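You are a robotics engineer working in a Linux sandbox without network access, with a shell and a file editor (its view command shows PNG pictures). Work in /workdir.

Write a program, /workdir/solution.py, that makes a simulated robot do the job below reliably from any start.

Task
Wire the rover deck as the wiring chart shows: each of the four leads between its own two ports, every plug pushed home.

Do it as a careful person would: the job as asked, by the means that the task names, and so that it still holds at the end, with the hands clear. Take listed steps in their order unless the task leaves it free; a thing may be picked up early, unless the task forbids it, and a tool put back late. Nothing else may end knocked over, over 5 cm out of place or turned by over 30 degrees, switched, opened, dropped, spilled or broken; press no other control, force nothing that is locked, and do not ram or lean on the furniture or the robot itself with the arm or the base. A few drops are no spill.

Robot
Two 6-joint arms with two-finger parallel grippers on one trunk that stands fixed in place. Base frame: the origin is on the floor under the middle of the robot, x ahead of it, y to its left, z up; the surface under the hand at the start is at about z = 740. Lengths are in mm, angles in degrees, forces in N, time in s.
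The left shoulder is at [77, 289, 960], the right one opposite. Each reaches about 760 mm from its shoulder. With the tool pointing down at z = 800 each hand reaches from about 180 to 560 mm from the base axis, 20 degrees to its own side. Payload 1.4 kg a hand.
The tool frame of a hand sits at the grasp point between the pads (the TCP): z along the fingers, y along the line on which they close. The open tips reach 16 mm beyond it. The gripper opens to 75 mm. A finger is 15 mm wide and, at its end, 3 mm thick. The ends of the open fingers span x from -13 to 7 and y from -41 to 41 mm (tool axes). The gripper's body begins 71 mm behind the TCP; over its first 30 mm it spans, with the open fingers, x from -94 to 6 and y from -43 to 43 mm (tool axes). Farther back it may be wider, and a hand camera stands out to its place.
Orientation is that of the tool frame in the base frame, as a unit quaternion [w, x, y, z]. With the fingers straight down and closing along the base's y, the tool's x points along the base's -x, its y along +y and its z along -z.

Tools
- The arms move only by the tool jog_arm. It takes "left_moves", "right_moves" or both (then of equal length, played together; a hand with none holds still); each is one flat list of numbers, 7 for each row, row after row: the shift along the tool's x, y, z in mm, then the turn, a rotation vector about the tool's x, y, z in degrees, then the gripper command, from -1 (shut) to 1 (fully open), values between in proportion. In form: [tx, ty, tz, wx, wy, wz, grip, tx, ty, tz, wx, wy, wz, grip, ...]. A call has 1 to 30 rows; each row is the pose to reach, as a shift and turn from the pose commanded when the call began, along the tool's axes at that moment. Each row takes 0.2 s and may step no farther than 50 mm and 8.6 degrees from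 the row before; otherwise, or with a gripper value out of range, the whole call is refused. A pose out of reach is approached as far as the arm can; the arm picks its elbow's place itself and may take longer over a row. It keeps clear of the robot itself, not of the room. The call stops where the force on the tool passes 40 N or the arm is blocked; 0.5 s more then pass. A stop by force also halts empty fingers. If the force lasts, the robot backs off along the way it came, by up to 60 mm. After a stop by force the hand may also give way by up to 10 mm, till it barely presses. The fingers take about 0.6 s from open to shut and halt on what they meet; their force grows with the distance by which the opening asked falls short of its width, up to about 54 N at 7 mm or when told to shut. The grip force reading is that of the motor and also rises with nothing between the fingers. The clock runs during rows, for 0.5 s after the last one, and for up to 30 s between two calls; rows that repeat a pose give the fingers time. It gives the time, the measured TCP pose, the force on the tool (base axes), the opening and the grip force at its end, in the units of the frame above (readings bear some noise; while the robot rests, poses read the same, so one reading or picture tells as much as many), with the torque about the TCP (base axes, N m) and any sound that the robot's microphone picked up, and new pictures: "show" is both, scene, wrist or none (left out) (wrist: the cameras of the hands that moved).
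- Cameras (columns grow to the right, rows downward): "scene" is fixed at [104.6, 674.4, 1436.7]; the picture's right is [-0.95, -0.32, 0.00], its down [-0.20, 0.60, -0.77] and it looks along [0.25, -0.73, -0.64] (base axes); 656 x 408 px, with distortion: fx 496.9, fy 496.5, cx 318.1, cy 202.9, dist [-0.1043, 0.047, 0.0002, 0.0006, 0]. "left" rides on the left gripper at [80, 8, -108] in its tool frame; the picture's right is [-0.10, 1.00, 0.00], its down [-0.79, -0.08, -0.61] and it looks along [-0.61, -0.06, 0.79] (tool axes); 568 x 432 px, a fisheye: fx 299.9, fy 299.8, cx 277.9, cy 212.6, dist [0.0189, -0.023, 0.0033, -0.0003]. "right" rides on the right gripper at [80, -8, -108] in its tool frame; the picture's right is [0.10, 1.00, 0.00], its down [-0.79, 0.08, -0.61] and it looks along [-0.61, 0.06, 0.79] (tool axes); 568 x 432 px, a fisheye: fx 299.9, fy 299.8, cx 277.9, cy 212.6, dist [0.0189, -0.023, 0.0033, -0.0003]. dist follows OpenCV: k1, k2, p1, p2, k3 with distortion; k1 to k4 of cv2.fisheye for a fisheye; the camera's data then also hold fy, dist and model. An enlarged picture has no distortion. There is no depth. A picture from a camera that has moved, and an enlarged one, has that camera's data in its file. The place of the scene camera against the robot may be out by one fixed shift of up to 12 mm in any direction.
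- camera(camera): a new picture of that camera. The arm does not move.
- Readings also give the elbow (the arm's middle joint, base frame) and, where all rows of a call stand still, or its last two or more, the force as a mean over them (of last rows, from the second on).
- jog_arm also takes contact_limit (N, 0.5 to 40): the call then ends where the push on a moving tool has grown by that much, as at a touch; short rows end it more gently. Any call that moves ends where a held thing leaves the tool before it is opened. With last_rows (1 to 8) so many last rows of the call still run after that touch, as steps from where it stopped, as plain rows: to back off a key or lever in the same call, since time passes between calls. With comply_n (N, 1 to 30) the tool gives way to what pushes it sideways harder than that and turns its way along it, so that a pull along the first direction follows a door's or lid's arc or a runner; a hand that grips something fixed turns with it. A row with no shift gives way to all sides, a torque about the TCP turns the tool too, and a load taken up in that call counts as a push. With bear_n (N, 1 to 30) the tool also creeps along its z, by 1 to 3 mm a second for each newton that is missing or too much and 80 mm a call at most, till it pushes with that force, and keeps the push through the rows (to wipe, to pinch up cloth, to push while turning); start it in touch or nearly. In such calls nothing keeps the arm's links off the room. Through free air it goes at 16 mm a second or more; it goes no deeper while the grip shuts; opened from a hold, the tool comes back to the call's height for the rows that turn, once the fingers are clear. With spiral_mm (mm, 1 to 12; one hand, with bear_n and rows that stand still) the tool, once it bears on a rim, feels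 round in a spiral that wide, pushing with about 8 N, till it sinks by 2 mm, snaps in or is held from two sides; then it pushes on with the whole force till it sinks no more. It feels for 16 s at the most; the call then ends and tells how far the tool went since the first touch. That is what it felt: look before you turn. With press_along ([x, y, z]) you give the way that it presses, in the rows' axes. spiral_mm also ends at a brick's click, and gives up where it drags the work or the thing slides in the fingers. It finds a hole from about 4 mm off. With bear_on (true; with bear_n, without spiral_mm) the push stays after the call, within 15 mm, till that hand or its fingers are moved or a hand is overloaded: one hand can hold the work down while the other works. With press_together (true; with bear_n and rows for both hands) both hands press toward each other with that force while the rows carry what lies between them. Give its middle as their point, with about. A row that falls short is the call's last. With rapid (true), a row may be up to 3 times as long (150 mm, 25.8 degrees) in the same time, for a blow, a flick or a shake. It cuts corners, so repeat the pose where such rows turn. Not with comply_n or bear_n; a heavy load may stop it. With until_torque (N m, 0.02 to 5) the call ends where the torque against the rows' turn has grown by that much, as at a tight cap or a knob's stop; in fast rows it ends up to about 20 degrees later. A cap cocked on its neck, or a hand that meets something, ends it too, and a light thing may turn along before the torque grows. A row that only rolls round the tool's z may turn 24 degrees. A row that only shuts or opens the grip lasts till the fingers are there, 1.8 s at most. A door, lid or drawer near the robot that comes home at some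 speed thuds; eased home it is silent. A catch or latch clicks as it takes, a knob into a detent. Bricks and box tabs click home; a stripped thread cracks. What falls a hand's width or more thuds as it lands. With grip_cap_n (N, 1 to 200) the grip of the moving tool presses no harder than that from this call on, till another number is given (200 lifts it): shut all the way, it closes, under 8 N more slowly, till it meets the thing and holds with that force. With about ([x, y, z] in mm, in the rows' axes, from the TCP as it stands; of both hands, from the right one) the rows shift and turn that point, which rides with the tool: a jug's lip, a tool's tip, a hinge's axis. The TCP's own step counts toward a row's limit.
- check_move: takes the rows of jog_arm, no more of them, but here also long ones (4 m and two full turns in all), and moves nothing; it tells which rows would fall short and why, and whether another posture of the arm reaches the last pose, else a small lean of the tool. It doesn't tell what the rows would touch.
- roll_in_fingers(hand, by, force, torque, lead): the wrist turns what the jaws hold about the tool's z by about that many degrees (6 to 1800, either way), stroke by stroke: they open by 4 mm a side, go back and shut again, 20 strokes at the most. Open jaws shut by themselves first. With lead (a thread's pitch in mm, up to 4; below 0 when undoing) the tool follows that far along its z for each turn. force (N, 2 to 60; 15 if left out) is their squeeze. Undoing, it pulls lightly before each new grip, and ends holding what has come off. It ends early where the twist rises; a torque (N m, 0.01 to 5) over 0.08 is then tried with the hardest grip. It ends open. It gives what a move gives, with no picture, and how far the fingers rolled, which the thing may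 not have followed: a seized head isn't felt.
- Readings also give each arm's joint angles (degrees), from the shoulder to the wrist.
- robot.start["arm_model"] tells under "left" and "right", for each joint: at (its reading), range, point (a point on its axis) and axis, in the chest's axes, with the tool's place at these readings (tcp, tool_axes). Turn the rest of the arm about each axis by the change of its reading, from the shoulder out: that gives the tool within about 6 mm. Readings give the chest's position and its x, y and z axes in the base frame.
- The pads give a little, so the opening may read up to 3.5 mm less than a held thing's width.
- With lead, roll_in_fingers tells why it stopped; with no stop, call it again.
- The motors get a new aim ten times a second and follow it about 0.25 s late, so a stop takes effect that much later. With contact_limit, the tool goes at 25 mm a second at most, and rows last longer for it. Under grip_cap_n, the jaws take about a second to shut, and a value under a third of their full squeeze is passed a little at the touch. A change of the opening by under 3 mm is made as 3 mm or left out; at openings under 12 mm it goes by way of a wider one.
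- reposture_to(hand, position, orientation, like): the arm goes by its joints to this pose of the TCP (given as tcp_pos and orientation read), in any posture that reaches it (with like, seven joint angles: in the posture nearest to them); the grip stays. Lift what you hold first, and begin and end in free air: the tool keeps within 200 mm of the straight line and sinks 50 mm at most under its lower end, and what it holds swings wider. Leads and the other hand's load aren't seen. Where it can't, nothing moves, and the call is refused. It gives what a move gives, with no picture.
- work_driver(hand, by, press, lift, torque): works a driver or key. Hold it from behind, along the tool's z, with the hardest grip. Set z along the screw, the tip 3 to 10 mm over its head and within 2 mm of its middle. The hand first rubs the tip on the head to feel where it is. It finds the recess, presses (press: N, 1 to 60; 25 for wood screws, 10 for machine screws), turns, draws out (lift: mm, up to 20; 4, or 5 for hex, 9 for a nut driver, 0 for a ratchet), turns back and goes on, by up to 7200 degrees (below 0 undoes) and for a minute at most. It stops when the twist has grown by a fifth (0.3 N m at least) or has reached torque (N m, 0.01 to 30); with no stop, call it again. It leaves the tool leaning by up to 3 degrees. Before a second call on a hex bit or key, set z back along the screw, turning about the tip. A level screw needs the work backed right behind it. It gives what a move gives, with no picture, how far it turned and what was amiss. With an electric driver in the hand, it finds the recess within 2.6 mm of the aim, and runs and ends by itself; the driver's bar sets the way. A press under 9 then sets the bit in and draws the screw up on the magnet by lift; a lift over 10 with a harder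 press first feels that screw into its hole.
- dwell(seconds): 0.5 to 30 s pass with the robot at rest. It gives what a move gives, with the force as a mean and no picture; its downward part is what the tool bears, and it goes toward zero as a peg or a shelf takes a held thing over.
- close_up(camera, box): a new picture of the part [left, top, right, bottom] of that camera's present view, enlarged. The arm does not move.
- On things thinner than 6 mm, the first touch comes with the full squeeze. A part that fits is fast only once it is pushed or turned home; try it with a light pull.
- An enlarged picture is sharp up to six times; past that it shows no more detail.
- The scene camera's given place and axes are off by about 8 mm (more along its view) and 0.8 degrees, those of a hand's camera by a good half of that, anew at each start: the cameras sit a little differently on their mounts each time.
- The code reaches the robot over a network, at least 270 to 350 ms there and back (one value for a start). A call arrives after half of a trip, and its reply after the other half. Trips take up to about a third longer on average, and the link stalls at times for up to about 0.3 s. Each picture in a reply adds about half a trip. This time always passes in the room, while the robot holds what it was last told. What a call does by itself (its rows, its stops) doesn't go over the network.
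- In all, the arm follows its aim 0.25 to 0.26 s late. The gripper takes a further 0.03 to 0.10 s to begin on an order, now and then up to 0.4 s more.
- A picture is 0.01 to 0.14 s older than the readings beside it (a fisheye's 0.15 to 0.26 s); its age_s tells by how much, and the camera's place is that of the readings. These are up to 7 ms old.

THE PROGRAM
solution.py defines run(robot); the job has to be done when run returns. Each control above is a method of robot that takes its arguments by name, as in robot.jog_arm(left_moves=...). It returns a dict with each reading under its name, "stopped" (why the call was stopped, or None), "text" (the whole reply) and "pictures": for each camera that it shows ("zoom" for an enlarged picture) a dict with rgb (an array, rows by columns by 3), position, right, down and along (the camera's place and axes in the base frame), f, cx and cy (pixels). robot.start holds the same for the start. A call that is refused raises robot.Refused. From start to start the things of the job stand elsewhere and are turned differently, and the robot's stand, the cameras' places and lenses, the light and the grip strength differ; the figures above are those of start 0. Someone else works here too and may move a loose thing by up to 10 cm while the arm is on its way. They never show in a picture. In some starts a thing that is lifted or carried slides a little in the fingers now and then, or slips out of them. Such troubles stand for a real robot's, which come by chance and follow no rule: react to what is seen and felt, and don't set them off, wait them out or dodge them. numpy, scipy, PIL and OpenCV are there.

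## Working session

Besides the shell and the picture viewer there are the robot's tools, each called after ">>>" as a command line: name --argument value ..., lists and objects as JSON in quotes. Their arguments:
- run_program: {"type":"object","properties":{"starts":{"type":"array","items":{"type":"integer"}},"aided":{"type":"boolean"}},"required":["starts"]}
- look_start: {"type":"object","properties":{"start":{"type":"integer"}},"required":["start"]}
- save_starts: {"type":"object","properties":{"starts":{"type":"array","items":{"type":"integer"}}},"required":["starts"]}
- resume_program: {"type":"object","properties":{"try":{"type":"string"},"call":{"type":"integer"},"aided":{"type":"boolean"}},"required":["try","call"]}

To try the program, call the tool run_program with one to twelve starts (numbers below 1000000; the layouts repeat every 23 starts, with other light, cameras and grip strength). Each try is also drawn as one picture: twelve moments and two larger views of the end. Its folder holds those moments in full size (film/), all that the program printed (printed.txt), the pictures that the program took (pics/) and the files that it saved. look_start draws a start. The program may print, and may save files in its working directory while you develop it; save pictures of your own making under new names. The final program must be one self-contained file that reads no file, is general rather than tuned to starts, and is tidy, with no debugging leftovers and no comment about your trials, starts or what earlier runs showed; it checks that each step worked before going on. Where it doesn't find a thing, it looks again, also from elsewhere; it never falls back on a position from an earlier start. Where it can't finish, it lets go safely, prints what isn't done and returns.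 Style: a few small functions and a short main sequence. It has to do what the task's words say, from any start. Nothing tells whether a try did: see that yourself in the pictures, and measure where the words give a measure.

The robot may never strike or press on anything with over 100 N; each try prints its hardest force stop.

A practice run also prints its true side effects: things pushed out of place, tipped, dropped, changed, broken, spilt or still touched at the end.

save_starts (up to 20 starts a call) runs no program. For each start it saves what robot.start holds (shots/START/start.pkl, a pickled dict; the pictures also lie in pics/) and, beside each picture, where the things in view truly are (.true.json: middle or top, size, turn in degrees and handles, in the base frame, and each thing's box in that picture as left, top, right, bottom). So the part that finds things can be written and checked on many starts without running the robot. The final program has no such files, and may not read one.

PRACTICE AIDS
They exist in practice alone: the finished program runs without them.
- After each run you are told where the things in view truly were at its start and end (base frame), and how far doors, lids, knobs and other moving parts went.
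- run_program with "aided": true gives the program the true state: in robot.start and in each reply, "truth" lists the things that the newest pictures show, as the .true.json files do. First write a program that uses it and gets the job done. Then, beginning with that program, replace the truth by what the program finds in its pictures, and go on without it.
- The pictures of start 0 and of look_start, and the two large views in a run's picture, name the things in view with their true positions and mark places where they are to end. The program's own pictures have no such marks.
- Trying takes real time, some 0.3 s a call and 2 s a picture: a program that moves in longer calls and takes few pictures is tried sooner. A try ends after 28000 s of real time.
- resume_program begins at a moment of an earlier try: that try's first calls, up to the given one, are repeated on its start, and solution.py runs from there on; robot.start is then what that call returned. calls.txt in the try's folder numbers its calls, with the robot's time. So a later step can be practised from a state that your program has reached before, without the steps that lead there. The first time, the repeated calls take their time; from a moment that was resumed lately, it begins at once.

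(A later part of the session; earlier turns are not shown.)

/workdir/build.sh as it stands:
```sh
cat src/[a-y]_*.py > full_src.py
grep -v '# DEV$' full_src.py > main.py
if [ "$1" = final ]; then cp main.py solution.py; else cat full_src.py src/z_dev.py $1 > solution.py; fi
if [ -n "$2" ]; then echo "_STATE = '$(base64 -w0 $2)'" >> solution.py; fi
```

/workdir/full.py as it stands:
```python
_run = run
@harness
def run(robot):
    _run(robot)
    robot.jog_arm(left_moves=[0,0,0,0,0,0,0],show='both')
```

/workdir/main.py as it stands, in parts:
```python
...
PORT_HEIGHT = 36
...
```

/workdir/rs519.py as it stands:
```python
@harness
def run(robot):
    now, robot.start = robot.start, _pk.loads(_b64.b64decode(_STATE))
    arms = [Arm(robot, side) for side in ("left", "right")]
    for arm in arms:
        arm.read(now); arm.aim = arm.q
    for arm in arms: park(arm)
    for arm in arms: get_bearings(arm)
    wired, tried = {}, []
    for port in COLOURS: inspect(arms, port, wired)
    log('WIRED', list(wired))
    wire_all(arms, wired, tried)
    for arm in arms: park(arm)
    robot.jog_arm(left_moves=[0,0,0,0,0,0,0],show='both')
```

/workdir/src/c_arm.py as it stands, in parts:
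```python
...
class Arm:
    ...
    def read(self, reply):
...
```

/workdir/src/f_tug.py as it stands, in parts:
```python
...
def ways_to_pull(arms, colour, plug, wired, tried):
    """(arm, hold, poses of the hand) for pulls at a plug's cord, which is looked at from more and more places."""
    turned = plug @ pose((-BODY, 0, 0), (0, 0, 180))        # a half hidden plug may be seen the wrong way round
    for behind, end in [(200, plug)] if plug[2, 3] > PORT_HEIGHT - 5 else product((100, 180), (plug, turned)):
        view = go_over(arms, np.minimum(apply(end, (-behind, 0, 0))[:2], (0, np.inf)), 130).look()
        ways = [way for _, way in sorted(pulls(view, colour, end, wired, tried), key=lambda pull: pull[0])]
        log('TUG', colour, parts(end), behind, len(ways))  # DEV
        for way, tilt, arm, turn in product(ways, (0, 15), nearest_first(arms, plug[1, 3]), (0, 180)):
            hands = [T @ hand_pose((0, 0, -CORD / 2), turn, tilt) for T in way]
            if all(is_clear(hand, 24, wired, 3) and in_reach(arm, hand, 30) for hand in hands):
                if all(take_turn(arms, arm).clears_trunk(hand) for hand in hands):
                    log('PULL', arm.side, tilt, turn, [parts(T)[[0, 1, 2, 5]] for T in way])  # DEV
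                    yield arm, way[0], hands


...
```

View /tmp/t519.png

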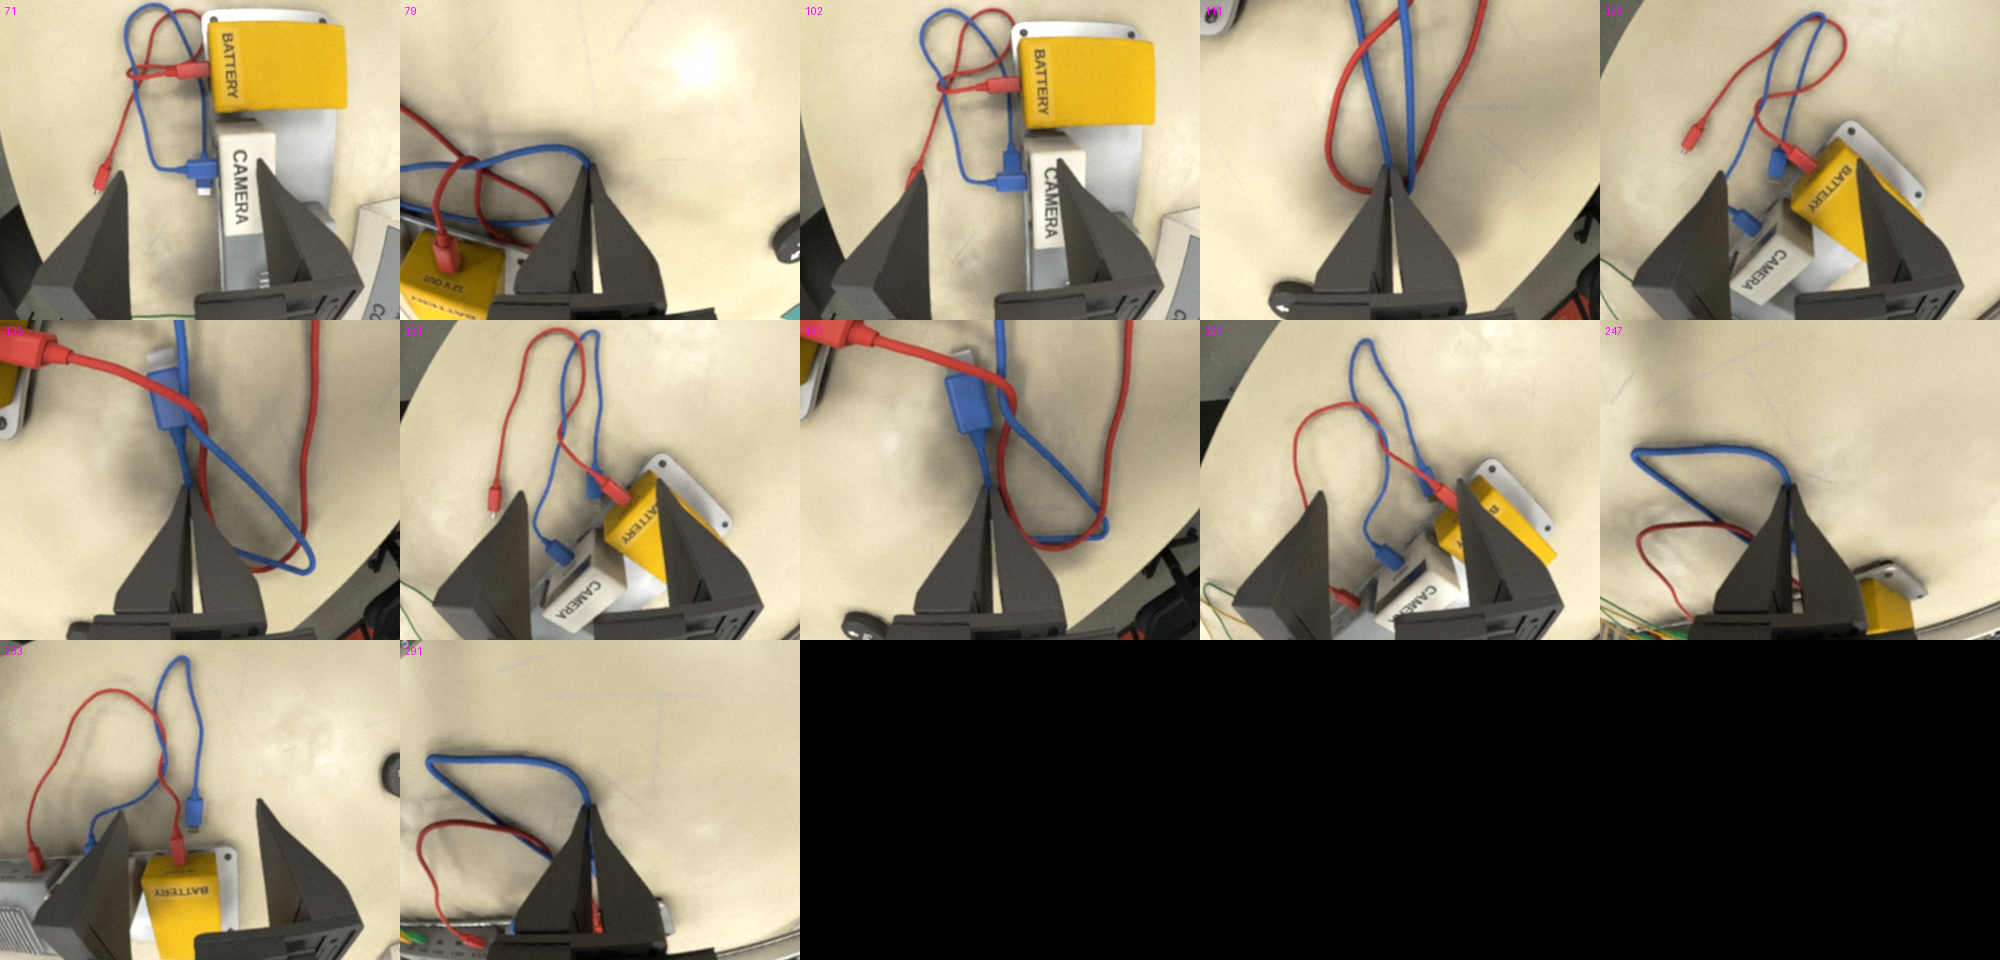

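```bash
cd /workdir && sh build.sh full.py && python3 -c "import solution" && ls -la solution.py
```

```text
-rw-r--r-- 1 agent agent 70584 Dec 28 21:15 solution.py
```

>>> run_program --starts '[542,565,588,611,533,556,550,536,545,538,534,551]'

```text
start 542: the program ran to its end; ended at 1284 s after 639 calls; force stops 0; side effects: none; picture: runs/062_start542/film.png
truly, at the start (base frame, mm): red deck lead middle [356.0, 208.0, 744.0]; red plug middle [286.0, 121.0, 746.0], turned 156.0 degrees; red plug middle [329.0, 100.0, 746.0], turned 154.0 degrees; blue deck lead middle [380.0, 237.0, 746.0]; blue plug middle [414.0, 131.0, 746.0], turned -150.0 degrees; blue plug middle [453.0, 154.0, 746.0], turned -150.0 degrees; green deck lead middle [434.0, -225.0, 743.0]; green plug middle [417.0, -112.0, 746.0], turned -3.0 degrees; green plug middle [463.0, -115.0, 746.0], turned -3.0 degrees; yellow deck lead middle [339.0, -211.0, 743.0]; yellow plug middle [264.0, -113.0, 747.0], turned 27.0 degrees; yellow plug middle [305.0, -93.0, 747.0], turned 27.0 degrees; gps receiver middle [410.0, 570.0, 748.0], turned -90.0 degrees
truly, at the end (base frame, mm): red deck lead middle [411.0, 246.0, 754.0]; red plug middle [466.0, 150.0, 776.0], turned -90.0 degrees; red plug middle [466.0, 312.0, 776.0], turned -90.0 degrees; blue deck lead middle [408.0, 201.0, 759.0]; blue plug middle [466.0, 71.0, 776.0], turned -93.0 degrees; blue plug middle [466.0, 225.0, 776.0], turned -90.0 degrees; green deck lead middle [364.0, -45.0, 759.0]; green plug middle [468.0, 30.0, 776.0], turned -90.0 degrees; green plug middle [468.0, -122.0, 776.0], turned -90.0 degrees; yellow deck lead middle [358.0, -109.0, 758.0]; yellow plug middle [468.0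, -10.0, 776.0], turned -91.0 degrees; yellow plug middle [468.0, -210.0, 776.0], turned -91.0 degrees; gps receiver middle [410.0, 570.0, 748.0], turned -90.0 degrees; teal mailer right inner wall middle [374.0, 667.0, 741.0], turned to 0.0 degrees (shut 90.0, open 0.0); teal mailer right wall top middle [374.0, 699.0, 741.0], turned to 0.0 degrees (shut 90.0, open 0.0); teal mailer right front ear middle [291.0, 741.0, 741.0], turned to -0.0 degrees (shut 90.0, open 0.0)
truly, parts that move: teal mailer right inner wall turns from 90 (shut) to 0 (open) degrees: 0 at the start, 0 to 0 on the way, 0 at the end; teal mailer right wall top turns from 90 (shut) to 0 (open) degrees: 0 at the start, 0 to 0 on the way, 0 at the end; teal mailer right front ear turns from 90 (shut) to 0 (open) degrees: -0 at the start, -0 to -0 on the way, -0 at the end; teal mailer right outer wall turns from 90 (shut) to 0 (open) degrees: -0 at the start, -0 to -0 on the way, -0 at the end; teal mailer right back ear turns from 90 (shut) to 0 (open) degrees: 0 at the start, 0 to 0 on the way, 0 at the end
Trying again: the blue plug is not where it was
Trying again: the blue plug is not where it was
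Trying again: something keeps the fingers from the blue plug

start 565: the program ran to its end; ended at 820 s after 399 calls; force stops 0; side effects: none; picture: runs/062_start565/film.png
truly, at the start (base frame, mm): red deck lead middle [356.0, 208.0, 744.0]; red plug middle [286.0, 121.0, 746.0], turned 156.0 degrees; red plug middle [329.0, 100.0, 746.0], turned 154.0 degrees; blue deck lead middle [380.0, 237.0, 746.0]; blue plug middle [414.0, 131.0, 746.0], turned -150.0 degrees; blue plug middle [453.0, 154.0, 746.0], turned -150.0 degrees; green deck lead middle [434.0, -225.0, 743.0]; green plug middle [417.0, -112.0, 746.0], turned -3.0 degrees; green plug middle [463.0, -115.0, 746.0], turned -3.0 degrees; yellow deck lead middle [339.0, -211.0, 743.0]; yellow plug middle [264.0, -113.0, 747.0], turned 27.0 degrees; yellow plug middle [305.0, -93.0, 747.0], turned 27.0 degrees; gps receiver middle [410.0, 570.0, 748.0], turned -90.0 degrees
truly, at the end (base frame, mm): red deck lead middle [396.0, 239.0, 764.0]; red plug middle [466.0, 150.0, 776.0], turned -89.0 degrees; red plug middle [466.0, 312.0, 776.0], turned -90.0 degrees; blue deck lead middle [403.0, 183.0, 766.0]; blue plug middle [466.0, 71.0, 776.0], turned 89.0 degrees; blue plug middle [466.0, 224.0, 776.0], turned 92.0 degrees; green deck lead middle [364.0, -45.0, 759.0]; green plug middle [468.0, 30.0, 776.0], turned -90.0 degrees; green plug middle [468.0, -122.0, 776.0], turned -90.0 degrees; yellow deck lead middle [358.0, -110.0, 758.0]; yellow plug middle [468.0, -10.0, 776.0], turned -90.0 degrees; yellow plug middle [468.0, -210.0, 776.0], turned -90.0 degrees; gps receiver middle [410.0, 570.0, 748.0], turned -90.0 degrees; teal mailer right inner wall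 middle [374.0, 667.0, 741.0], turned to 0.0 degrees (shut 90.0, open 0.0); teal mailer right wall top middle [374.0, 699.0, 741.0], turned to 0.0 degrees (shut 90.0, open 0.0); teal mailer right front ear middle [291.0, 741.0, 741.0], turned to -0.0 degrees (shut 90.0, open 0.0)
truly, parts that move: teal mailer right inner wall turns from 90 (shut) to 0 (open) degrees: 0 at the start, 0 to 0 on the way, 0 at the end; teal mailer right wall top turns from 90 (shut) to 0 (open) degrees: 0 at the start, 0 to 0 on the way, 0 at the end; teal mailer right front ear turns from 90 (shut) to 0 (open) degrees: -0 at the start, -0 to -0 on the way, -0 at the end; teal mailer right outer wall turns from 90 (shut) to 0 (open) degrees: -0 at the start, -0 to -0 on the way, -0 at the end

start 588: the program ran to its end; ended at 837 s after 395 calls; force stops 0; side effects: none; picture: runs/062_start588/film.png
truly, at the start (base frame, mm): red deck lead middle [356.0, 208.0, 744.0]; red plug middle [286.0, 121.0, 746.0], turned 156.0 degrees; red plug middle [329.0, 100.0, 746.0], turned 154.0 degrees; blue deck lead middle [380.0, 237.0, 746.0]; blue plug middle [414.0, 131.0, 746.0], turned -150.0 degrees; blue plug middle [453.0, 154.0, 746.0], turned -150.0 degrees; green deck lead middle [434.0, -225.0, 743.0]; green plug middle [417.0, -112.0, 746.0], turned -3.0 degrees; green plug middle [463.0, -115.0, 746.0], turned -3.0 degrees; yellow deck lead middle [339.0, -211.0, 743.0]; yellow plug middle [264.0, -113.0, 747.0], turned 27.0 degrees; yellow plug middle [305.0, -93.0, 747.0], turned 27.0 degrees; gps receiver middle [410.0, 570.0, 748.0], turned -90.0 degrees
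truly, at the end (base frame, mm): red deck lead middle [395.0, 235.0, 766.0]; red plug middle [466.0, 150.0, 776.0], turned -90.0 degrees; red plug middle [466.0, 312.0, 776.0], turned -90.0 degrees; blue deck lead middle [403.0, 178.0, 766.0]; blue plug middle [466.0, 70.0, 776.0], turned 90.0 degrees; blue plug middle [466.0, 224.0, 776.0], turned 91.0 degrees; green deck lead middle [363.0, -45.0, 759.0]; green plug middle [468.0, 30.0, 776.0], turned -90.0 degrees; green plug middle [468.0, -122.0, 776.0], turned -91.0 degrees; yellow deck lead middle [358.0, -110.0, 758.0]; yellow plug middle [468.0, -10.0, 775.0], turned -90.0 degrees; yellow plug middle [468.0, -210.0, 776.0], turned -91.0 degrees; gps receiver middle [410.0, 570.0, 748.0], turned -90.0 degrees; teal mailer right inner wall middle [374.0, 667.0, 741.0], turned to 0.0 degrees (shut 90.0, open 0.0); teal mailer right wall top middle [374.0, 699.0, 741.0], turned to 0.0 degrees (shut 90.0, open 0.0); teal mailer right front ear middle [291.0, 741.0, 741.0], turned to -0.0 degrees (shut 90.0, open 0.0)
truly, parts that move: teal mailer right inner wall turns from 90 (shut) to 0 (open) degrees: 0 at the start, 0 to 0 on the way, 0 at the end; teal mailer right wall top turns from 90 (shut) to 0 (open) degrees: 0 at the start, 0 to 0 on the way, 0 at the end; teal mailer right front ear turns from 90 (shut) to 0 (open) degrees: -0 at the start, -0 to -0 on the way, -0 at the end; teal mailer right outer wall turns from 90 (shut) to 0 (open) degrees: -0 at the start, -0 to -0 on the way, -0 at the end

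start 611: the program ran to its end; ended at 970 s after 456 calls; force stops 0; side effects: none; picture: runs/062_start611/film.png
truly, at the start (base frame, mm): red deck lead middle [356.0, 208.0, 744.0]; red plug middle [286.0, 121.0, 746.0], turned 156.0 degrees; red plug middle [329.0, 100.0, 746.0], turned 154.0 degrees; blue deck lead middle [380.0, 237.0, 746.0]; blue plug middle [414.0, 131.0, 746.0], turned -150.0 degrees; blue plug middle [453.0, 154.0, 746.0], turned -150.0 degrees; green deck lead middle [434.0, -225.0, 743.0]; green plug middle [417.0, -112.0, 746.0], turned -3.0 degrees; green plug middle [463.0, -115.0, 746.0], turned -3.0 degrees; yellow deck lead middle [339.0, -211.0, 743.0]; yellow plug middle [264.0, -113.0, 747.0], turned 27.0 degrees; yellow plug middle [305.0, -93.0, 747.0], turned 27.0 degrees; gps receiver middle [410.0, 570.0, 748.0], turned -90.0 degrees
truly, at the end (base frame, mm): red deck lead middle [427.0, 247.0, 760.0]; red plug middle [466.0, 150.0, 776.0], turned -90.0 degrees; red plug middle [466.0, 312.0, 776.0], turned -90.0 degrees; blue deck lead middle [414.0, 197.0, 766.0]; blue plug middle [466.0, 70.0, 776.0], turned -91.0 degrees; blue plug middle [466.0, 224.0, 776.0], turned -89.0 degrees; green deck lead middle [364.0, -45.0, 759.0]; green plug middle [468.0, 30.0, 776.0], turned -90.0 degrees; green plug middle [468.0, -122.0, 776.0], turned -90.0 degrees; yellow deck lead middle [358.0, -110.0, 758.0]; yellow plug middle [468.0, -10.0, 776.0], turned -90.0 degrees; yellow plug middle [468.0, -210.0, 776.0], turned -90.0 degrees; gps receiver middle [410.0, 570.0, 748.0], turned -90.0 degrees; teal mailer right inner wall middle [374.0, 667.0, 741.0], turned to 0.0 degrees (shut 90.0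, open 0.0); teal mailer right wall top middle [374.0, 699.0, 741.0], turned to 0.0 degrees (shut 90.0, open 0.0); teal mailer right front ear middle [291.0, 741.0, 741.0], turned to -0.0 degrees (shut 90.0, open 0.0)
truly, parts that move: teal mailer right inner wall turns from 90 (shut) to 0 (open) degrees: 0 at the start, 0 to 0 on the way, 0 at the end; teal mailer right wall top turns from 90 (shut) to 0 (open) degrees: 0 at the start, 0 to 0 on the way, 0 at the end; teal mailer right front ear turns from 90 (shut) to 0 (open) degrees: -0 at the start, -0 to -0 on the way, -0 at the end; teal mailer right outer wall turns from 90 (shut) to 0 (open) degrees: -0 at the start, -0 to -0 on the way, -0 at the end
Trying again: something keeps the fingers from the blue plug
Trying again: the left arm halted: stopped in row 3 (left hand): the held thing left the tool; the commanded pose is now the measured one

start 533: the program ran to its end; ended at 774 s after 365 calls; force stops 0; side effects: none; picture: runs/062_start533/film.png
truly, at the start (base frame, mm): red deck lead middle [322.0, 87.0, 743.0]; red plug middle [282.0, -17.0, 746.0], turned 171.0 degrees; red plug middle [327.0, -24.0, 746.0], turned 171.0 degrees; blue deck lead middle [369.0, 180.0, 743.0]; blue plug middle [385.0, 69.0, 746.0], turned -162.0 degrees; blue plug middle [428.0, 85.0, 746.0], turned -160.0 degrees; green deck lead middle [456.0, -276.0, 743.0]; green plug middle [382.0, -189.0, 746.0], turned 28.0 degrees; green plug middle [423.0, -167.0, 746.0], turned 28.0 degrees; yellow deck lead middle [316.0, -301.0, 743.0]; yellow plug middle [259.0, -192.0, 747.0], turned 17.0 degrees; yellow plug middle [303.0, -179.0, 747.0], turned 17.0 degrees
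truly, at the end (base frame, mm): red deck lead middle [365.0, 130.0, 759.0]; red plug middle [466.0, 50.0, 776.0], turned -90.0 degrees; red plug middle [466.0, 212.0, 776.0], turned -90.0 degrees; blue deck lead middle [364.0, 49.0, 758.0]; blue plug middle [466.0, -30.0, 776.0], turned -90.0 degrees; blue plug middle [466.0, 125.0, 776.0], turned -89.0 degrees; green deck lead middle [364.0, -147.0, 758.0]; green plug middle [468.0, -70.0, 776.0], turned -90.0 degrees; green plug middle [468.0, -222.0, 776.0], turned -90.0 degrees; yellow deck lead middle [358.0, -210.0, 758.0]; yellow plug middle [468.0, -110.0, 776.0], turned -90.0 degrees; yellow plug middle [468.0, -310.0, 776.0], turned -90.0 degrees; gps receiver middle [410.0, 470.0, 748.0], turned -90.0 degrees; teal mailer right inner wall middle [374.0, 567.0, 741.0], turned to 0.0 degrees (shut 90.0, open 0.0); teal mailer right wall top middle [374.0, 599.0, 741.0], turned to 0.0 degrees (shut 90.0, open 0.0); teal mailer right front ear middle [291.0, 641.0, 741.0], turned to -0.0 degrees (shut 90.0, open 0.0)
truly, parts that move: teal mailer right inner wall turns from 90 (shut) to 0 (open) degrees: 0 at the start, 0 to 0 on the way, 0 at the end; teal mailer right wall top turns from 90 (shut) to 0 (open) degrees: 0 at the start, 0 to 0 on the way, 0 at the end; teal mailer right front ear turns from 90 (shut) to 0 (open) degrees: -0 at the start, -0 to -0 on the way, -0 at the end

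start 556: the program ran to its end; ended at 695 s after 334 calls; force stops 0; side effects: none; picture: runs/062_start556/film.png
truly, at the start (base frame, mm): red deck lead middle [322.0, 87.0, 743.0]; red plug middle [282.0, -17.0, 746.0], turned 171.0 degrees; red plug middle [327.0, -24.0, 746.0], turned 171.0 degrees; blue deck lead middle [369.0, 180.0, 743.0]; blue plug middle [385.0, 69.0, 746.0], turned -162.0 degrees; blue plug middle [428.0, 85.0, 746.0], turned -160.0 degrees; green deck lead middle [456.0, -276.0, 743.0]; green plug middle [382.0, -189.0, 746.0], turned 28.0 degrees; green plug middle [423.0, -167.0, 746.0], turned 28.0 degrees; yellow deck lead middle [316.0, -301.0, 743.0]; yellow plug middle [259.0, -192.0, 747.0], turned 17.0 degrees; yellow plug middle [303.0, -179.0, 747.0], turned 17.0 degrees
truly, at the end (base frame, mm): red deck lead middle [365.0, 131.0, 758.0]; red plug middle [466.0, 50.0, 776.0], turned -90.0 degrees; red plug middle [466.0, 212.0, 776.0], turned -90.0 degrees; blue deck lead middle [364.0, 48.0, 759.0]; blue plug middle [466.0, -30.0, 776.0], turned -91.0 degrees; blue plug middle [466.0, 125.0, 776.0], turned -89.0 degrees; green deck lead middle [364.0, -147.0, 758.0]; green plug middle [468.0, -70.0, 776.0], turned -90.0 degrees; green plug middle [468.0, -222.0, 776.0], turned -90.0 degrees; yellow deck lead middle [358.0, -211.0, 758.0]; yellow plug middle [468.0, -110.0, 776.0], turned -90.0 degrees; yellow plug middle [468.0, -310.0, 776.0], turned -90.0 degrees; gps receiver middle [410.0, 470.0, 748.0], turned -90.0 degrees; teal mailer right inner wall middle [374.0, 567.0, 741.0], turned to 0.0 degrees (shut 90.0, open 0.0); teal mailer right wall top middle [374.0, 599.0,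 741.0], turned to 0.0 degrees (shut 90.0, open 0.0); teal mailer right front ear middle [291.0, 641.0, 741.0], turned to -0.0 degrees (shut 90.0, open 0.0)
truly, parts that move: teal mailer right inner wall turns from 90 (shut) to 0 (open) degrees: 0 at the start, 0 to 0 on the way, 0 at the end; teal mailer right wall top turns from 90 (shut) to 0 (open) degrees: 0 at the start, 0 to 0 on the way, 0 at the end; teal mailer right front ear turns from 90 (shut) to 0 (open) degrees: -0 at the start, -0 to -0 on the way, -0 at the end; teal mailer right outer wall turns from 90 (shut) to 0 (open) degrees: -0 at the start, -0 to -0 on the way, -0 at the end

start 550: the program ran to its end; ended at 678 s after 319 calls; force stops 0; side effects: none; picture: runs/062_start550/film.png
truly, at the start (base frame, mm): red deck lead middle [396.0, 159.0, 743.0]; red plug middle [337.0, 64.0, 746.0], turned 160.0 degrees; red plug middle [380.0, 48.0, 746.0], turned 160.0 degrees; blue deck lead middle [483.0, 121.0, 743.0]; blue plug middle [453.0, 13.0, 746.0], turned 176.0 degrees; blue plug middle [499.0, 10.0, 746.0], turned 176.0 degrees; green deck lead middle [440.0, -247.0, 743.0]; green plug middle [448.0, -134.0, 746.0], turned -16.0 degrees; green plug middle [492.0, -146.0, 746.0], turned -16.0 degrees; yellow deck lead middle [326.0, -173.0, 743.0]; yellow plug middle [328.0, -50.0, 747.0], turned -12.0 degrees; yellow plug middle [373.0, -59.0, 747.0], turned -12.0 degrees
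truly, at the end (base frame, mm): red deck lead middle [415.0, 180.0, 759.0]; red plug middle [516.0, 100.0, 776.0], turned -89.0 degrees; red plug middle [516.0, 262.0, 776.0], turned -89.0 degrees; blue deck lead middle [414.0, 97.0, 759.0]; blue plug middle [516.0, 20.0, 776.0], turned -90.0 degrees; blue plug middle [516.0, 175.0, 776.0], turned -90.0 degrees; green deck lead middle [414.0, -98.0, 758.0]; green plug middle [518.0, -20.0, 776.0], turned -90.0 degrees; green plug middle [518.0, -172.0, 776.0], turned -90.0 degrees; yellow deck lead middle [408.0, -160.0, 758.0]; yellow plug middle [518.0, -60.0, 776.0], turned -90.0 degrees; yellow plug middle [518.0, -260.0, 776.0], turned -91.0 degrees; gps receiver middle [460.0, 520.0, 748.0], turned -90.0 degrees; teal mailer right inner wall middle [423.0, 617.0, 741.0], turned to 0.0 degrees (shut 90.0, open 0.0); teal mailer right wall top middle [423.0, 649.0, 741.0], turned to 0.0 degrees (shut 90.0, open 0.0); teal mailer right front ear middle [341.0, 691.0, 741.0], turned to -0.0 degrees (shut 90.0, open 0.0)
truly, parts that move: teal mailer right inner wall turns from 90 (shut) to 0 (open) degrees: 0 at the start, 0 to 0 on the way, 0 at the end; teal mailer right wall top turns from 90 (shut) to 0 (open) degrees: 0 at the start, 0 to 0 on the way, 0 at the end; teal mailer right front ear turns from 90 (shut) to 0 (open) degrees: -0 at the start, -0 to -0 on the way, -0 at the end; teal mailer right outer wall turns from 90 (shut) to 0 (open) degrees: -0 at the start, -0 to -0 on the way, -0 at the end

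start 536: the program ran to its end; ended at 760 s after 369 calls; force stops 0; side effects: none; picture: runs/062_start536/film.png
truly, at the start (base frame, mm): red deck lead middle [238.0, 107.0, 742.0]; red plug middle [275.0, 2.0, 746.0], turned -148.0 degrees; red plug middle [314.0, 26.0, 746.0], turned -148.0 degrees; blue deck lead middle [390.0, 119.0, 743.0]; blue plug middle [408.0, 8.0, 746.0], turned -159.0 degrees; blue plug middle [451.0, 25.0, 746.0], turned -159.0 degrees; green deck lead middle [402.0, -199.0, 744.0]; green plug middle [413.0, -85.0, 746.0], turned -19.0 degrees; green plug middle [459.0, -99.0, 746.0], turned -17.0 degrees; yellow deck lead middle [358.0, -169.0, 743.0]; yellow plug middle [291.0, -68.0, 747.0], turned 20.0 degrees; yellow plug middle [331.0, -47.0, 747.0], turned 20.0 degrees
truly, at the end (base frame, mm): red deck lead middle [365.0, 130.0, 759.0]; red plug middle [466.0, 50.0, 776.0], turned -90.0 degrees; red plug middle [466.0, 212.0, 776.0], turned -89.0 degrees; blue deck lead middle [364.0, 47.0, 758.0]; blue plug middle [466.0, -30.0, 776.0], turned -90.0 degrees; blue plug middle [466.0, 125.0, 776.0], turned -89.0 degrees; green deck lead middle [364.0, -143.0, 758.0]; green plug middle [468.0, -70.0, 776.0], turned -90.0 degrees; green plug middle [469.0, -222.0, 776.0], turned -90.0 degrees; yellow deck lead middle [359.0, -210.0, 757.0]; yellow plug middle [468.0, -110.0, 776.0], turned -90.0 degrees; yellow plug middle [468.0, -310.0, 776.0], turned -91.0 degrees; gps receiver middle [410.0, 470.0, 748.0], turned -90.0 degrees; teal mailer right inner wall middle [373.0, 567.0, 741.0], turned to 0.0 degrees (shut 90.0, open 0.0); teal mailer right wall top middle [373.0, 599.0, 741.0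], turned to 0.0 degrees (shut 90.0, open 0.0); teal mailer right front ear middle [291.0, 641.0, 741.0], turned to -0.0 degrees (shut 90.0, open 0.0)
truly, parts that move: teal mailer right inner wall turns from 90 (shut) to 0 (open) degrees: 0 at the start, 0 to 0 on the way, 0 at the end; teal mailer right wall top turns from 90 (shut) to 0 (open) degrees: 0 at the start, 0 to 0 on the way, 0 at the end; teal mailer right front ear turns from 90 (shut) to 0 (open) degrees: -0 at the start, -0 to -0 on the way, -0 at the end

start 545: the program ran to its end; ended at 688 s after 318 calls; force stops 0; side effects: none; picture: runs/062_start545/film.png
truly, at the start (base frame, mm): red deck lead middle [272.0, 155.0, 743.0]; red plug middle [244.0, 47.0, 746.0], turned 177.0 degrees; red plug middle [290.0, 45.0, 746.0], turned 177.0 degrees; blue deck lead middle [359.0, 251.0, 743.0]; blue plug middle [382.0, 142.0, 746.0], turned -156.0 degrees; blue plug middle [424.0, 161.0, 746.0], turned -156.0 degrees; green deck lead middle [453.0, -113.0, 743.0]; green plug middle [398.0, -13.0, 746.0], turned 17.0 degrees; green plug middle [442.0, 1.0, 746.0], turned 17.0 degrees; yellow deck lead middle [279.0, -201.0, 743.0]; yellow plug middle [266.0, -79.0, 747.0], turned -5.0 degrees; yellow plug middle [312.0, -82.0, 747.0], turned -5.0 degrees
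truly, at the end (base frame, mm): red deck lead middle [365.0, 181.0, 759.0]; red plug middle [466.0, 100.0, 776.0], turned -91.0 degrees; red plug middle [466.0, 262.0, 776.0], turned -90.0 degrees; blue deck lead middle [364.0, 99.0, 758.0]; blue plug middle [466.0, 20.0, 776.0], turned -91.0 degrees; blue plug middle [466.0, 175.0, 776.0], turned -90.0 degrees; green deck lead middle [364.0, -95.0, 758.0]; green plug middle [468.0, -20.0, 776.0], turned -90.0 degrees; green plug middle [468.0, -172.0, 776.0], turned -90.0 degrees; yellow deck lead middle [358.0, -160.0, 758.0]; yellow plug middle [468.0, -60.0, 776.0], turned -90.0 degrees; yellow plug middle [468.0, -260.0, 776.0], turned -90.0 degrees; gps receiver middle [410.0, 520.0, 748.0], turned -90.0 degrees; teal mailer right inner wall middle [373.0, 617.0, 741.0], turned to 0.0 degrees (shut 90.0, open 0.0); teal mailer right wall top middle [373.0, 649.0, 741.0], turned to 0.0 degrees (shut 90.0, open 0.0); teal mailer right front ear middle [291.0, 691.0, 741.0], turned to -0.0 degrees (shut 90.0, open 0.0)
truly, parts that move: teal mailer right inner wall turns from 90 (shut) to 0 (open) degrees: 0 at the start, 0 to 0 on the way, 0 at the end; teal mailer right wall top turns from 90 (shut) to 0 (open) degrees: 0 at the start, 0 to 0 on the way, 0 at the end; teal mailer right front ear turns from 90 (shut) to 0 (open) degrees: -0 at the start, -0 to -0 on the way, -0 at the end; teal mailer right outer wall turns from 90 (shut) to 0 (open) degrees: -0 at the start, -0 to -0 on the way, -0 at the end

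start 538: the program ran to its end; ended at 817 s after 382 calls; force stops 1, the hardest at 40 N; side effects: none; picture: runs/062_start538/film.png
truly, at the start (base frame, mm): red deck lead middle [325.0, 275.0, 743.0]; red plug middle [265.0, 180.0, 746.0], turned 160.0 degrees; red plug middle [308.0, 164.0, 746.0], turned 160.0 degrees; blue deck lead middle [411.0, 345.0, 743.0]; blue plug middle [401.0, 234.0, 746.0], turned -173.0 degrees; blue plug middle [447.0, 239.0, 746.0], turned -173.0 degrees; green deck lead middle [476.0, -2.0, 743.0]; green plug middle [394.0, 77.0, 746.0], turned 34.0 degrees; green plug middle [432.0, 103.0, 746.0], turned 34.0 degrees; yellow deck lead middle [253.0, -135.0, 743.0]; yellow plug middle [290.0, -18.0, 747.0], turned -28.0 degrees; yellow plug middle [330.0, -40.0, 747.0], turned -28.0 degrees; wiring chart middle [726.0, 168.0, 873.0], turned -86.0 degrees; gps receiver middle [410.0, 620.0, 748.0], turned -90.0 degrees
truly, at the end (base frame, mm): red deck lead middle [365.0, 282.0, 759.0]; red plug middle [466.0, 200.0, 776.0], turned -90.0 degrees; red plug middle [466.0, 362.0, 776.0], turned -90.0 degrees; blue deck lead middle [364.0, 201.0, 758.0]; blue plug middle [466.0, 120.0, 776.0], turned -90.0 degrees; blue plug middle [466.0, 275.0, 776.0], turned -89.0 degrees; green deck lead middle [381.0, 4.0, 756.0]; green plug middle [468.0, -72.0, 776.0], turned -90.0 degrees; green plug middle [468.0, 80.0, 775.0], turned -91.0 degrees; yellow deck lead middle [358.0, -60.0, 757.0]; yellow plug middle [468.0, 40.0, 775.0], turned -90.0 degrees; yellow plug middle [468.0, -160.0, 776.0], turned -90.0 degrees; gps receiver middle [410.0, 620.0, 748.0], turned -90.0 degrees; teal mailer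 right inner wall middle [373.0, 717.0, 741.0], turned to 0.0 degrees (shut 90.0, open 0.0)
truly, parts that move: teal mailer right inner wall turns from 90 (shut) to 0 (open) degrees: 0 at the start, 0 to 0 on the way, 0 at the end; teal mailer right wall top turns from 90 (shut) to 0 (open) degrees: 0 at the start, 0 to 0 on the way, 0 at the end

start 534: the program ran to its end; ended at 861 s after 415 calls; force stops 0; side effects: none; picture: runs/062_start534/film.png
truly, at the start (base frame, mm): red deck lead middle [425.0, 377.0, 743.0]; red plug middle [400.0, 268.0, 746.0], turned 179.0 degrees; red plug middle [446.0, 267.0, 746.0], turned 179.0 degrees; blue deck lead middle [474.0, 252.0, 744.0]; blue plug middle [459.0, 144.0, 746.0], turned -179.0 degrees; blue plug middle [505.0, 145.0, 746.0], turned -179.0 degrees; green deck lead middle [393.0, -33.0, 743.0]; green plug middle [406.0, 78.0, 746.0], turned -18.0 degrees; green plug middle [449.0, 69.0, 746.0], turned -18.0 degrees; yellow deck lead middle [269.0, -55.0, 740.0]; yellow plug middle [312.0, 72.0, 747.0], turned -21.0 degrees; yellow plug middle [347.0, 24.0, 747.0], turned -25.0 degrees
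truly, at the end (base frame, mm): red deck lead middle [414.0, 282.0, 758.0]; red plug middle [516.0, 200.0, 776.0], turned -91.0 degrees; red plug middle [516.0, 362.0, 776.0], turned -89.0 degrees; blue deck lead middle [415.0, 188.0, 757.0]; blue plug middle [516.0, 120.0, 776.0], turned -89.0 degrees; blue plug middle [516.0, 275.0, 776.0], turned -89.0 degrees; green deck lead middle [413.0, 4.0, 759.0]; green plug middle [518.0, 80.0, 776.0], turned -89.0 degrees; green plug middle [518.0, -72.0, 776.0], turned -90.0 degrees; yellow deck lead middle [408.0, -60.0, 758.0]; yellow plug middle [518.0, 40.0, 776.0], turned -90.0 degrees; yellow plug middle [518.0, -160.0, 776.0], turned -91.0 degrees; gps receiver middle [460.0, 620.0, 748.0], turned -90.0 degrees
truly, parts that move: teal mailer right inner wall turns from 90 (shut) to 0 (open) degrees: 0 at the start, 0 to 0 on the way, 0 at the end; teal mailer right wall top turns from 90 (shut) to 0 (open) degrees: 0 at the start, 0 to 0 on the way, 0 at the end; teal mailer right outer wall turns from 90 (shut) to 0 (open) degrees: -0 at the start, -0 to -0 on the way, -0 at the end
Trying again: the blue plug has slipped

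start 551: the program ran to its end; ended at 756 s after 355 calls; force stops 0; side effects: none; picture: runs/062_start551/film.png
truly, at the start (base frame, mm): red deck lead middle [417.0, 136.0, 743.0]; red plug middle [367.0, 38.0, 746.0], turned 163.0 degrees; red plug middle [410.0, 24.0, 746.0], turned 163.0 degrees; blue deck lead middle [459.0, 285.0, 743.0]; blue plug middle [466.0, 174.0, 746.0], turned -164.0 degrees; blue plug middle [510.0, 187.0, 746.0], turned -164.0 degrees; green deck lead middle [463.0, -169.0, 743.0]; green plug middle [427.0, -61.0, 746.0], turned 7.0 degrees; green plug middle [472.0, -55.0, 746.0], turned 7.0 degrees; yellow deck lead middle [289.0, -174.0, 742.0]; yellow plug middle [330.0, -57.0, 747.0], turned -30.0 degrees; yellow plug middle [369.0, -81.0, 747.0], turned -30.0 degrees
truly, at the end (base frame, mm): red deck lead middle [415.0, 180.0, 759.0]; red plug middle [516.0, 100.0, 776.0], turned -90.0 degrees; red plug middle [516.0, 262.0, 776.0], turned -90.0 degrees; blue deck lead middle [427.0, 97.0, 760.0]; blue plug middle [516.0, 175.0, 776.0], turned -90.0 degrees; blue plug middle [516.0, 20.0, 776.0], turned -90.0 degrees; green deck lead middle [414.0, -96.0, 759.0]; green plug middle [518.0, -20.0, 776.0], turned -90.0 degrees; green plug middle [518.0, -172.0, 776.0], turned -90.0 degrees; yellow deck lead middle [408.0, -160.0, 758.0]; yellow plug middle [518.0, -60.0, 776.0], turned -90.0 degrees; yellow plug middle [518.0, -260.0, 776.0], turned -90.0 degrees; gps receiver middle [460.0, 520.0, 748.0], turned -90.0 degrees; teal mailer right inner wall middle [424.0, 617.0, 741.0], turned to 0.0 degrees (shut 90.0, open 0.0); teal mailer right wall top middle [424.0, 649.0, 741.0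], turned to 0.0 degrees (shut 90.0, open 0.0); teal mailer right front ear middle [341.0, 691.0, 741.0], turned to -0.0 degrees (shut 90.0, open 0.0)
truly, parts that move: teal mailer right inner wall turns from 90 (shut) to 0 (open) degrees: 0 at the start, 0 to 0 on the way, 0 at the end; teal mailer right wall top turns from 90 (shut) to 0 (open) degrees: 0 at the start, 0 to 0 on the way, 0 at the end; teal mailer right front ear turns from 90 (shut) to 0 (open) degrees: -0 at the start, -0 to -0 on the way, -0 at the end; teal mailer right outer wall turns from 90 (shut) to 0 (open) degrees: -0 at the start, -0 to -0 on the way, -0 at the end
```

```bash
cd /workdir && for d in runs/062_*; do f=$d/log.txt; echo "$d snaps=$(grep 'REPLY' $f | grep -c 'snap') pops=$(grep 'REPLY' $f | grep -c 'pop') tugs=$(grep -c PULL $f) reseats=$(grep -c RESEAT $f) thud=$(grep -c thud $f)"; done; grep -H "TUG\|PULL\|pulled\|TROUBLE\|RESEAT\|pop\|passed its" runs/062_start{542,611,538}/log.txt | cut -c10-220; grep -B6 -A6 "passed its" runs/062_start538/log.txt | cut -c1-200
```

```text
runs/062_start533 snaps=8 pops=0 tugs=0 reseats=0 thud=0
runs/062_start534 snaps=8 pops=0 tugs=2 reseats=0 thud=0
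runs/062_start536 snaps=8 pops=0 tugs=1 reseats=0 thud=0
runs/062_start538 snaps=8 pops=0 tugs=0 reseats=1 thud=0
runs/062_start542 snaps=8 pops=0 tugs=8 reseats=0 thud=0
runs/062_start545 snaps=8 pops=0 tugs=0 reseats=0 thud=0
runs/062_start550 snaps=8 pops=0 tugs=0 reseats=0 thud=0
runs/062_start551 snaps=8 pops=0 tugs=0 reseats=0 thud=0
runs/062_start556 snaps=8 pops=0 tugs=0 reseats=0 thud=0
runs/062_start565 snaps=8 pops=0 tugs=1 reseats=0 thud=0
runs/062_start588 snaps=8 pops=0 tugs=0 reseats=0 thud=0
runs/062_start611 snaps=8 pops=0 tugs=1 reseats=1 thud=0
start542/log.txt:139 TROUBLE (skip) no hand gets at the blue plug
start542/log.txt:142 TUG blue [-48.65 140.72   6.17  -0.69  -0.42 -96.69] 100 27
start542/log.txt:144 PULL left 0 0 [array([-44.53, 196.8 ,   2.5 , -96.69]), array([-110.  ,  232.82,    7.5 ,  -96.69])]
start542/log.txt:149 pulled [ 3.52 -0.19 -1.79] [ 1.6 -1.3 -0.5] 1.5
start542/log.txt:164 TROUBLE (skip) no hand gets at the blue plug
start542/log.txt:212 TROUBLE the blue plug is not where it was
start542/log.txt:232 TROUBLE the blue plug is not where it was
start542/log.txt:243 TROUBLE (skip) no hand gets at the green plug
start542/log.txt:394 TROUBLE (skip) no hand gets at the blue plug
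start542/log.txt:397 TUG blue [-15.08 116.5    5.87   1.21  -0.47 -97.28] 100 31
start542/log.txt:399 PULL left 0 180 [array([-82.79, 209.34,   2.5 ,  57.72]), array([-113.89,  193.75,    7.5 ,   57.72])]
start542/log.txt:404 pulled [14.3  -0.18  2.58] [4.1 0.4 1.3] 2.4
start542/log.txt:421 TROUBLE (skip) no hand gets at the blue plug
start542/log.txt:424 TUG blue [-11.24 103.1    6.14  -0.15  -0.71 -83.  ] 100 42
start542/log.txt:426 PULL left 0 0 [array([-95.75, 209.  ,   2.5 ,  52.  ]), array([-125.91,  193.55,    7.5 ,   52.  ])]
start542/log.txt:432 pulled [10.19  2.15 -0.2 ] [4.6 0.3 0.2] 2.7
start542/log.txt:448 TROUBLE (skip) no hand gets at the blue plug
start542/log.txt:451 TUG blue [-11.41 117.56   5.98   0.47  -0.27 -77.3 ] 100 42
start542/log.txt:453 PULL left 15 0 [array([-82.23, 230.69,   2.5 ,  22.7 ]), array([-116.23,  235.92,    7.5 ,   22.7 ])]
start542/log.txt:459 pulled [13.34 -6.32  0.4 ] [ 4.2 -2.6 -1.5] 2.5
start542/log.txt:472 TROUBLE (skip) no hand gets at the blue plug
start542/log.txt:475 TUG blue [ -9.91 129.93   5.91   0.79  -0.1  -74.37] 100 42
start542/log.txt:477 PULL left 15 0 [array([-81.2 , 237.08,   2.5 ,  10.64]), array([-120.2 ,  250.44,    7.5 ,   10.64])]
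start542/log.txt:483 pulled [ 15.49 -14.73   1.7 ] [ 5.2 -3.5 -1. ] 2.7
start542/log.txt:499 TROUBLE (skip) no hand gets at the blue plug
start542/log.txt:502 TUG blue [-10.82 107.08   6.18  -0.66  -0.49 -76.54] 100 42
start542/log.txt:504 PULL left 15 0 [array([-96.6 , 231.15,   2.5 ,  48.46]), array([-122.5 ,  211.8 ,    7.5 ,   48.46])]
start542/log.txt:510 pulled [ 6.69  1.64 -0.56] [ 4.1 -0.1  0. ] 2.7
start542/log.txt:526 TROUBLE (skip) no hand gets at the blue plug
start542/log.txt:529 TUG blue [-11.45 114.4    6.31  -0.93  -1.02 -76.  ] 100 42
start542/log.txt:531 PULL left 0 0 [array([-104.62,  221.75,    2.5 ,   64.  ]), array([-134.21,  200.48,    7.5 ,   64.  ])]
start542/log.txt:537 pulled [13.37  2.47  2.57] [1.  1.6 3. ] 2.9
start542/log.txt:559 TROUBLE something keeps the fingers from the blue plug
start542/log.txt:569 TROUBLE (skip) no hand gets at the blue plug
start542/log.txt:572 TUG blue [ -9.29 136.86   6.57   0.67  -3.65 -73.43] 100 42
start542/log.txt:574 PULL left 0 0 [array([-115.7 ,  204.31,    2.5 ,   71.5 ]), array([-156.18,  174.34,    7.5 ,   71.5 ])]
start542/log.txt:580 pulled [17.5   2.84  2.59] [3.2 2.4 3.4] 2.1
start611/log.txt:139 TROUBLE (skip) no hand gets at the blue plug
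start611/log.txt:142 TUG blue [-48.77 146.49   5.99  -0.34   0.47 -96.65] 100 27
start611/log.txt:144 PULL left 15 0 [array([-42.83, 222.43,   2.5 , -96.65]), array([-110.  ,  278.34,    7.5 ,  -96.65])]
start611/log.txt:149 pulled [ 4.51 -2.2  -0.21] [ 4.3 -1.  -0.9] 1.9
start611/log.txt:203 TROUBLE (skip) no hand gets at the green plug
start611/log.txt:297 TROUBLE something keeps the fingers from the blue plug
start611/log.txt:322 TROUBLE the left arm halted: stopped in row 3 (left hand): the held thing left the tool; the commanded pose is now the measured one
start611/log.txt:322 RESEAT CAMERA: DATA
start538/log.txt:277 REPLY stopped in row 5 (right hand): the force on the tool passed its limit at 40 N (the readings are from after the stop); the commanded pose is now the measured one ['heard: snap']
start538/log.txt:285 RESEAT COMPUTER: SERIAL
272 held 0.81 [-19.21  -0.01  -6.58   0.53 153.06   1.58] 11.1
272 at [-21.51  -0.56   2.33  -0.3   -0.29   0.08] model [-19.91  -0.97   2.06]
275 push 
276 reg 11
276 held 0.66 [-19.12   0.03  -6.69   0.46 152.86   1.96] 11.1
276 at [-4.96 -0.11  0.27 -0.83  0.25  0.34] model [-2.8  -0.59 -0.12]
277 REPLY stopped in row 5 (right hand): the force on the tool passed its limit at 40 N (the readings are from after the stop); the commanded pose is now the measured one ['heard: snap']
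277 push snap
278 push snap
285 reg 26
285 inspect COMPUTER: SERIAL 1.00 [-0.9  -0.1   0.   -0.32  4.62 -0.73]
285 CHECKPOINT 7
285 RESEAT COMPUTER: SERIAL
```

View /workdir/runs/062_start542/film.png

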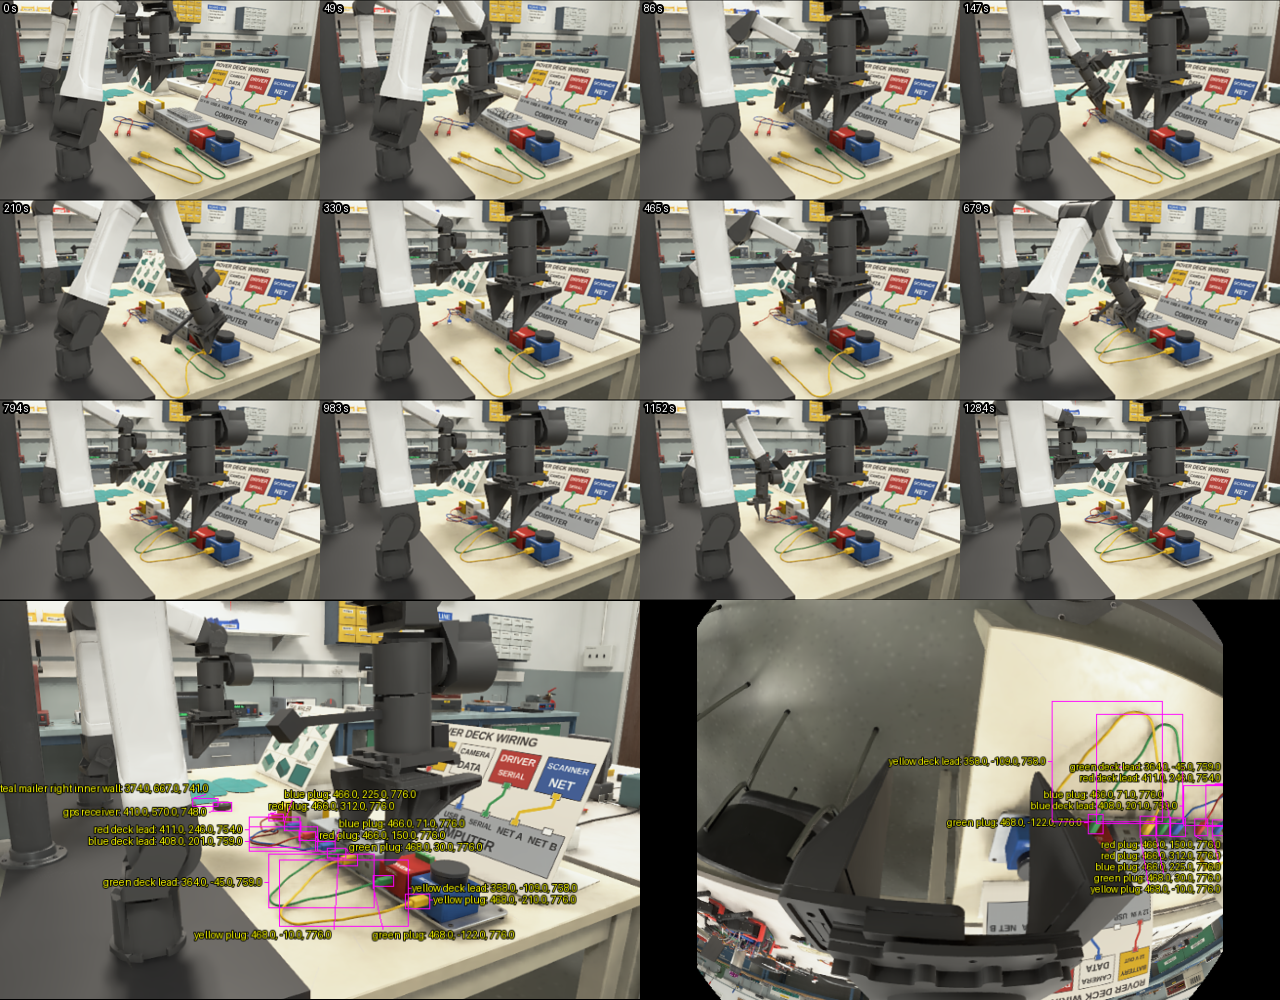

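```bash
cd /workdir && python3 - <<'E'
p='/workdir/src/f_tug.py'
s=open(p).read()
a='''    for behind, end in [(200, plug)] if plug[2, 3] > PORT_HEIGHT - 5 else product((100, 180), (plug, turned)):
'''
b='''    looks = [(200, plug)] if plug[2, 3] > PORT_HEIGHT - 5 else product((100, 180), (plug, turned))
    for behind, end in looks:
'''
assert s.count(a)==1
open(p,'w').write(s.replace(a,b))
E
sh build.sh rs519.py shots/519/start.pkl; python3 -c "import solution"; wc -l runs/059_start519/calls.txt; sed -n 500,509p runs/059_start519/calls.txt; grep -c CHECKPOINT runs/062_start542/log.txt
```

```text
593 runs/059_start519/calls.txt
500 1060.0 s jog_arm
501 1061.4 s jog_arm
502 1062.9 s jog_arm
503 1067.1 s jog_arm
504 1067.5 s close_up
505 1069.7 s jog_arm
506 1070.1 s close_up
507 1073.1 s jog_arm
508 1073.4 s close_up
509 1077.7 s jog_arm
20
```

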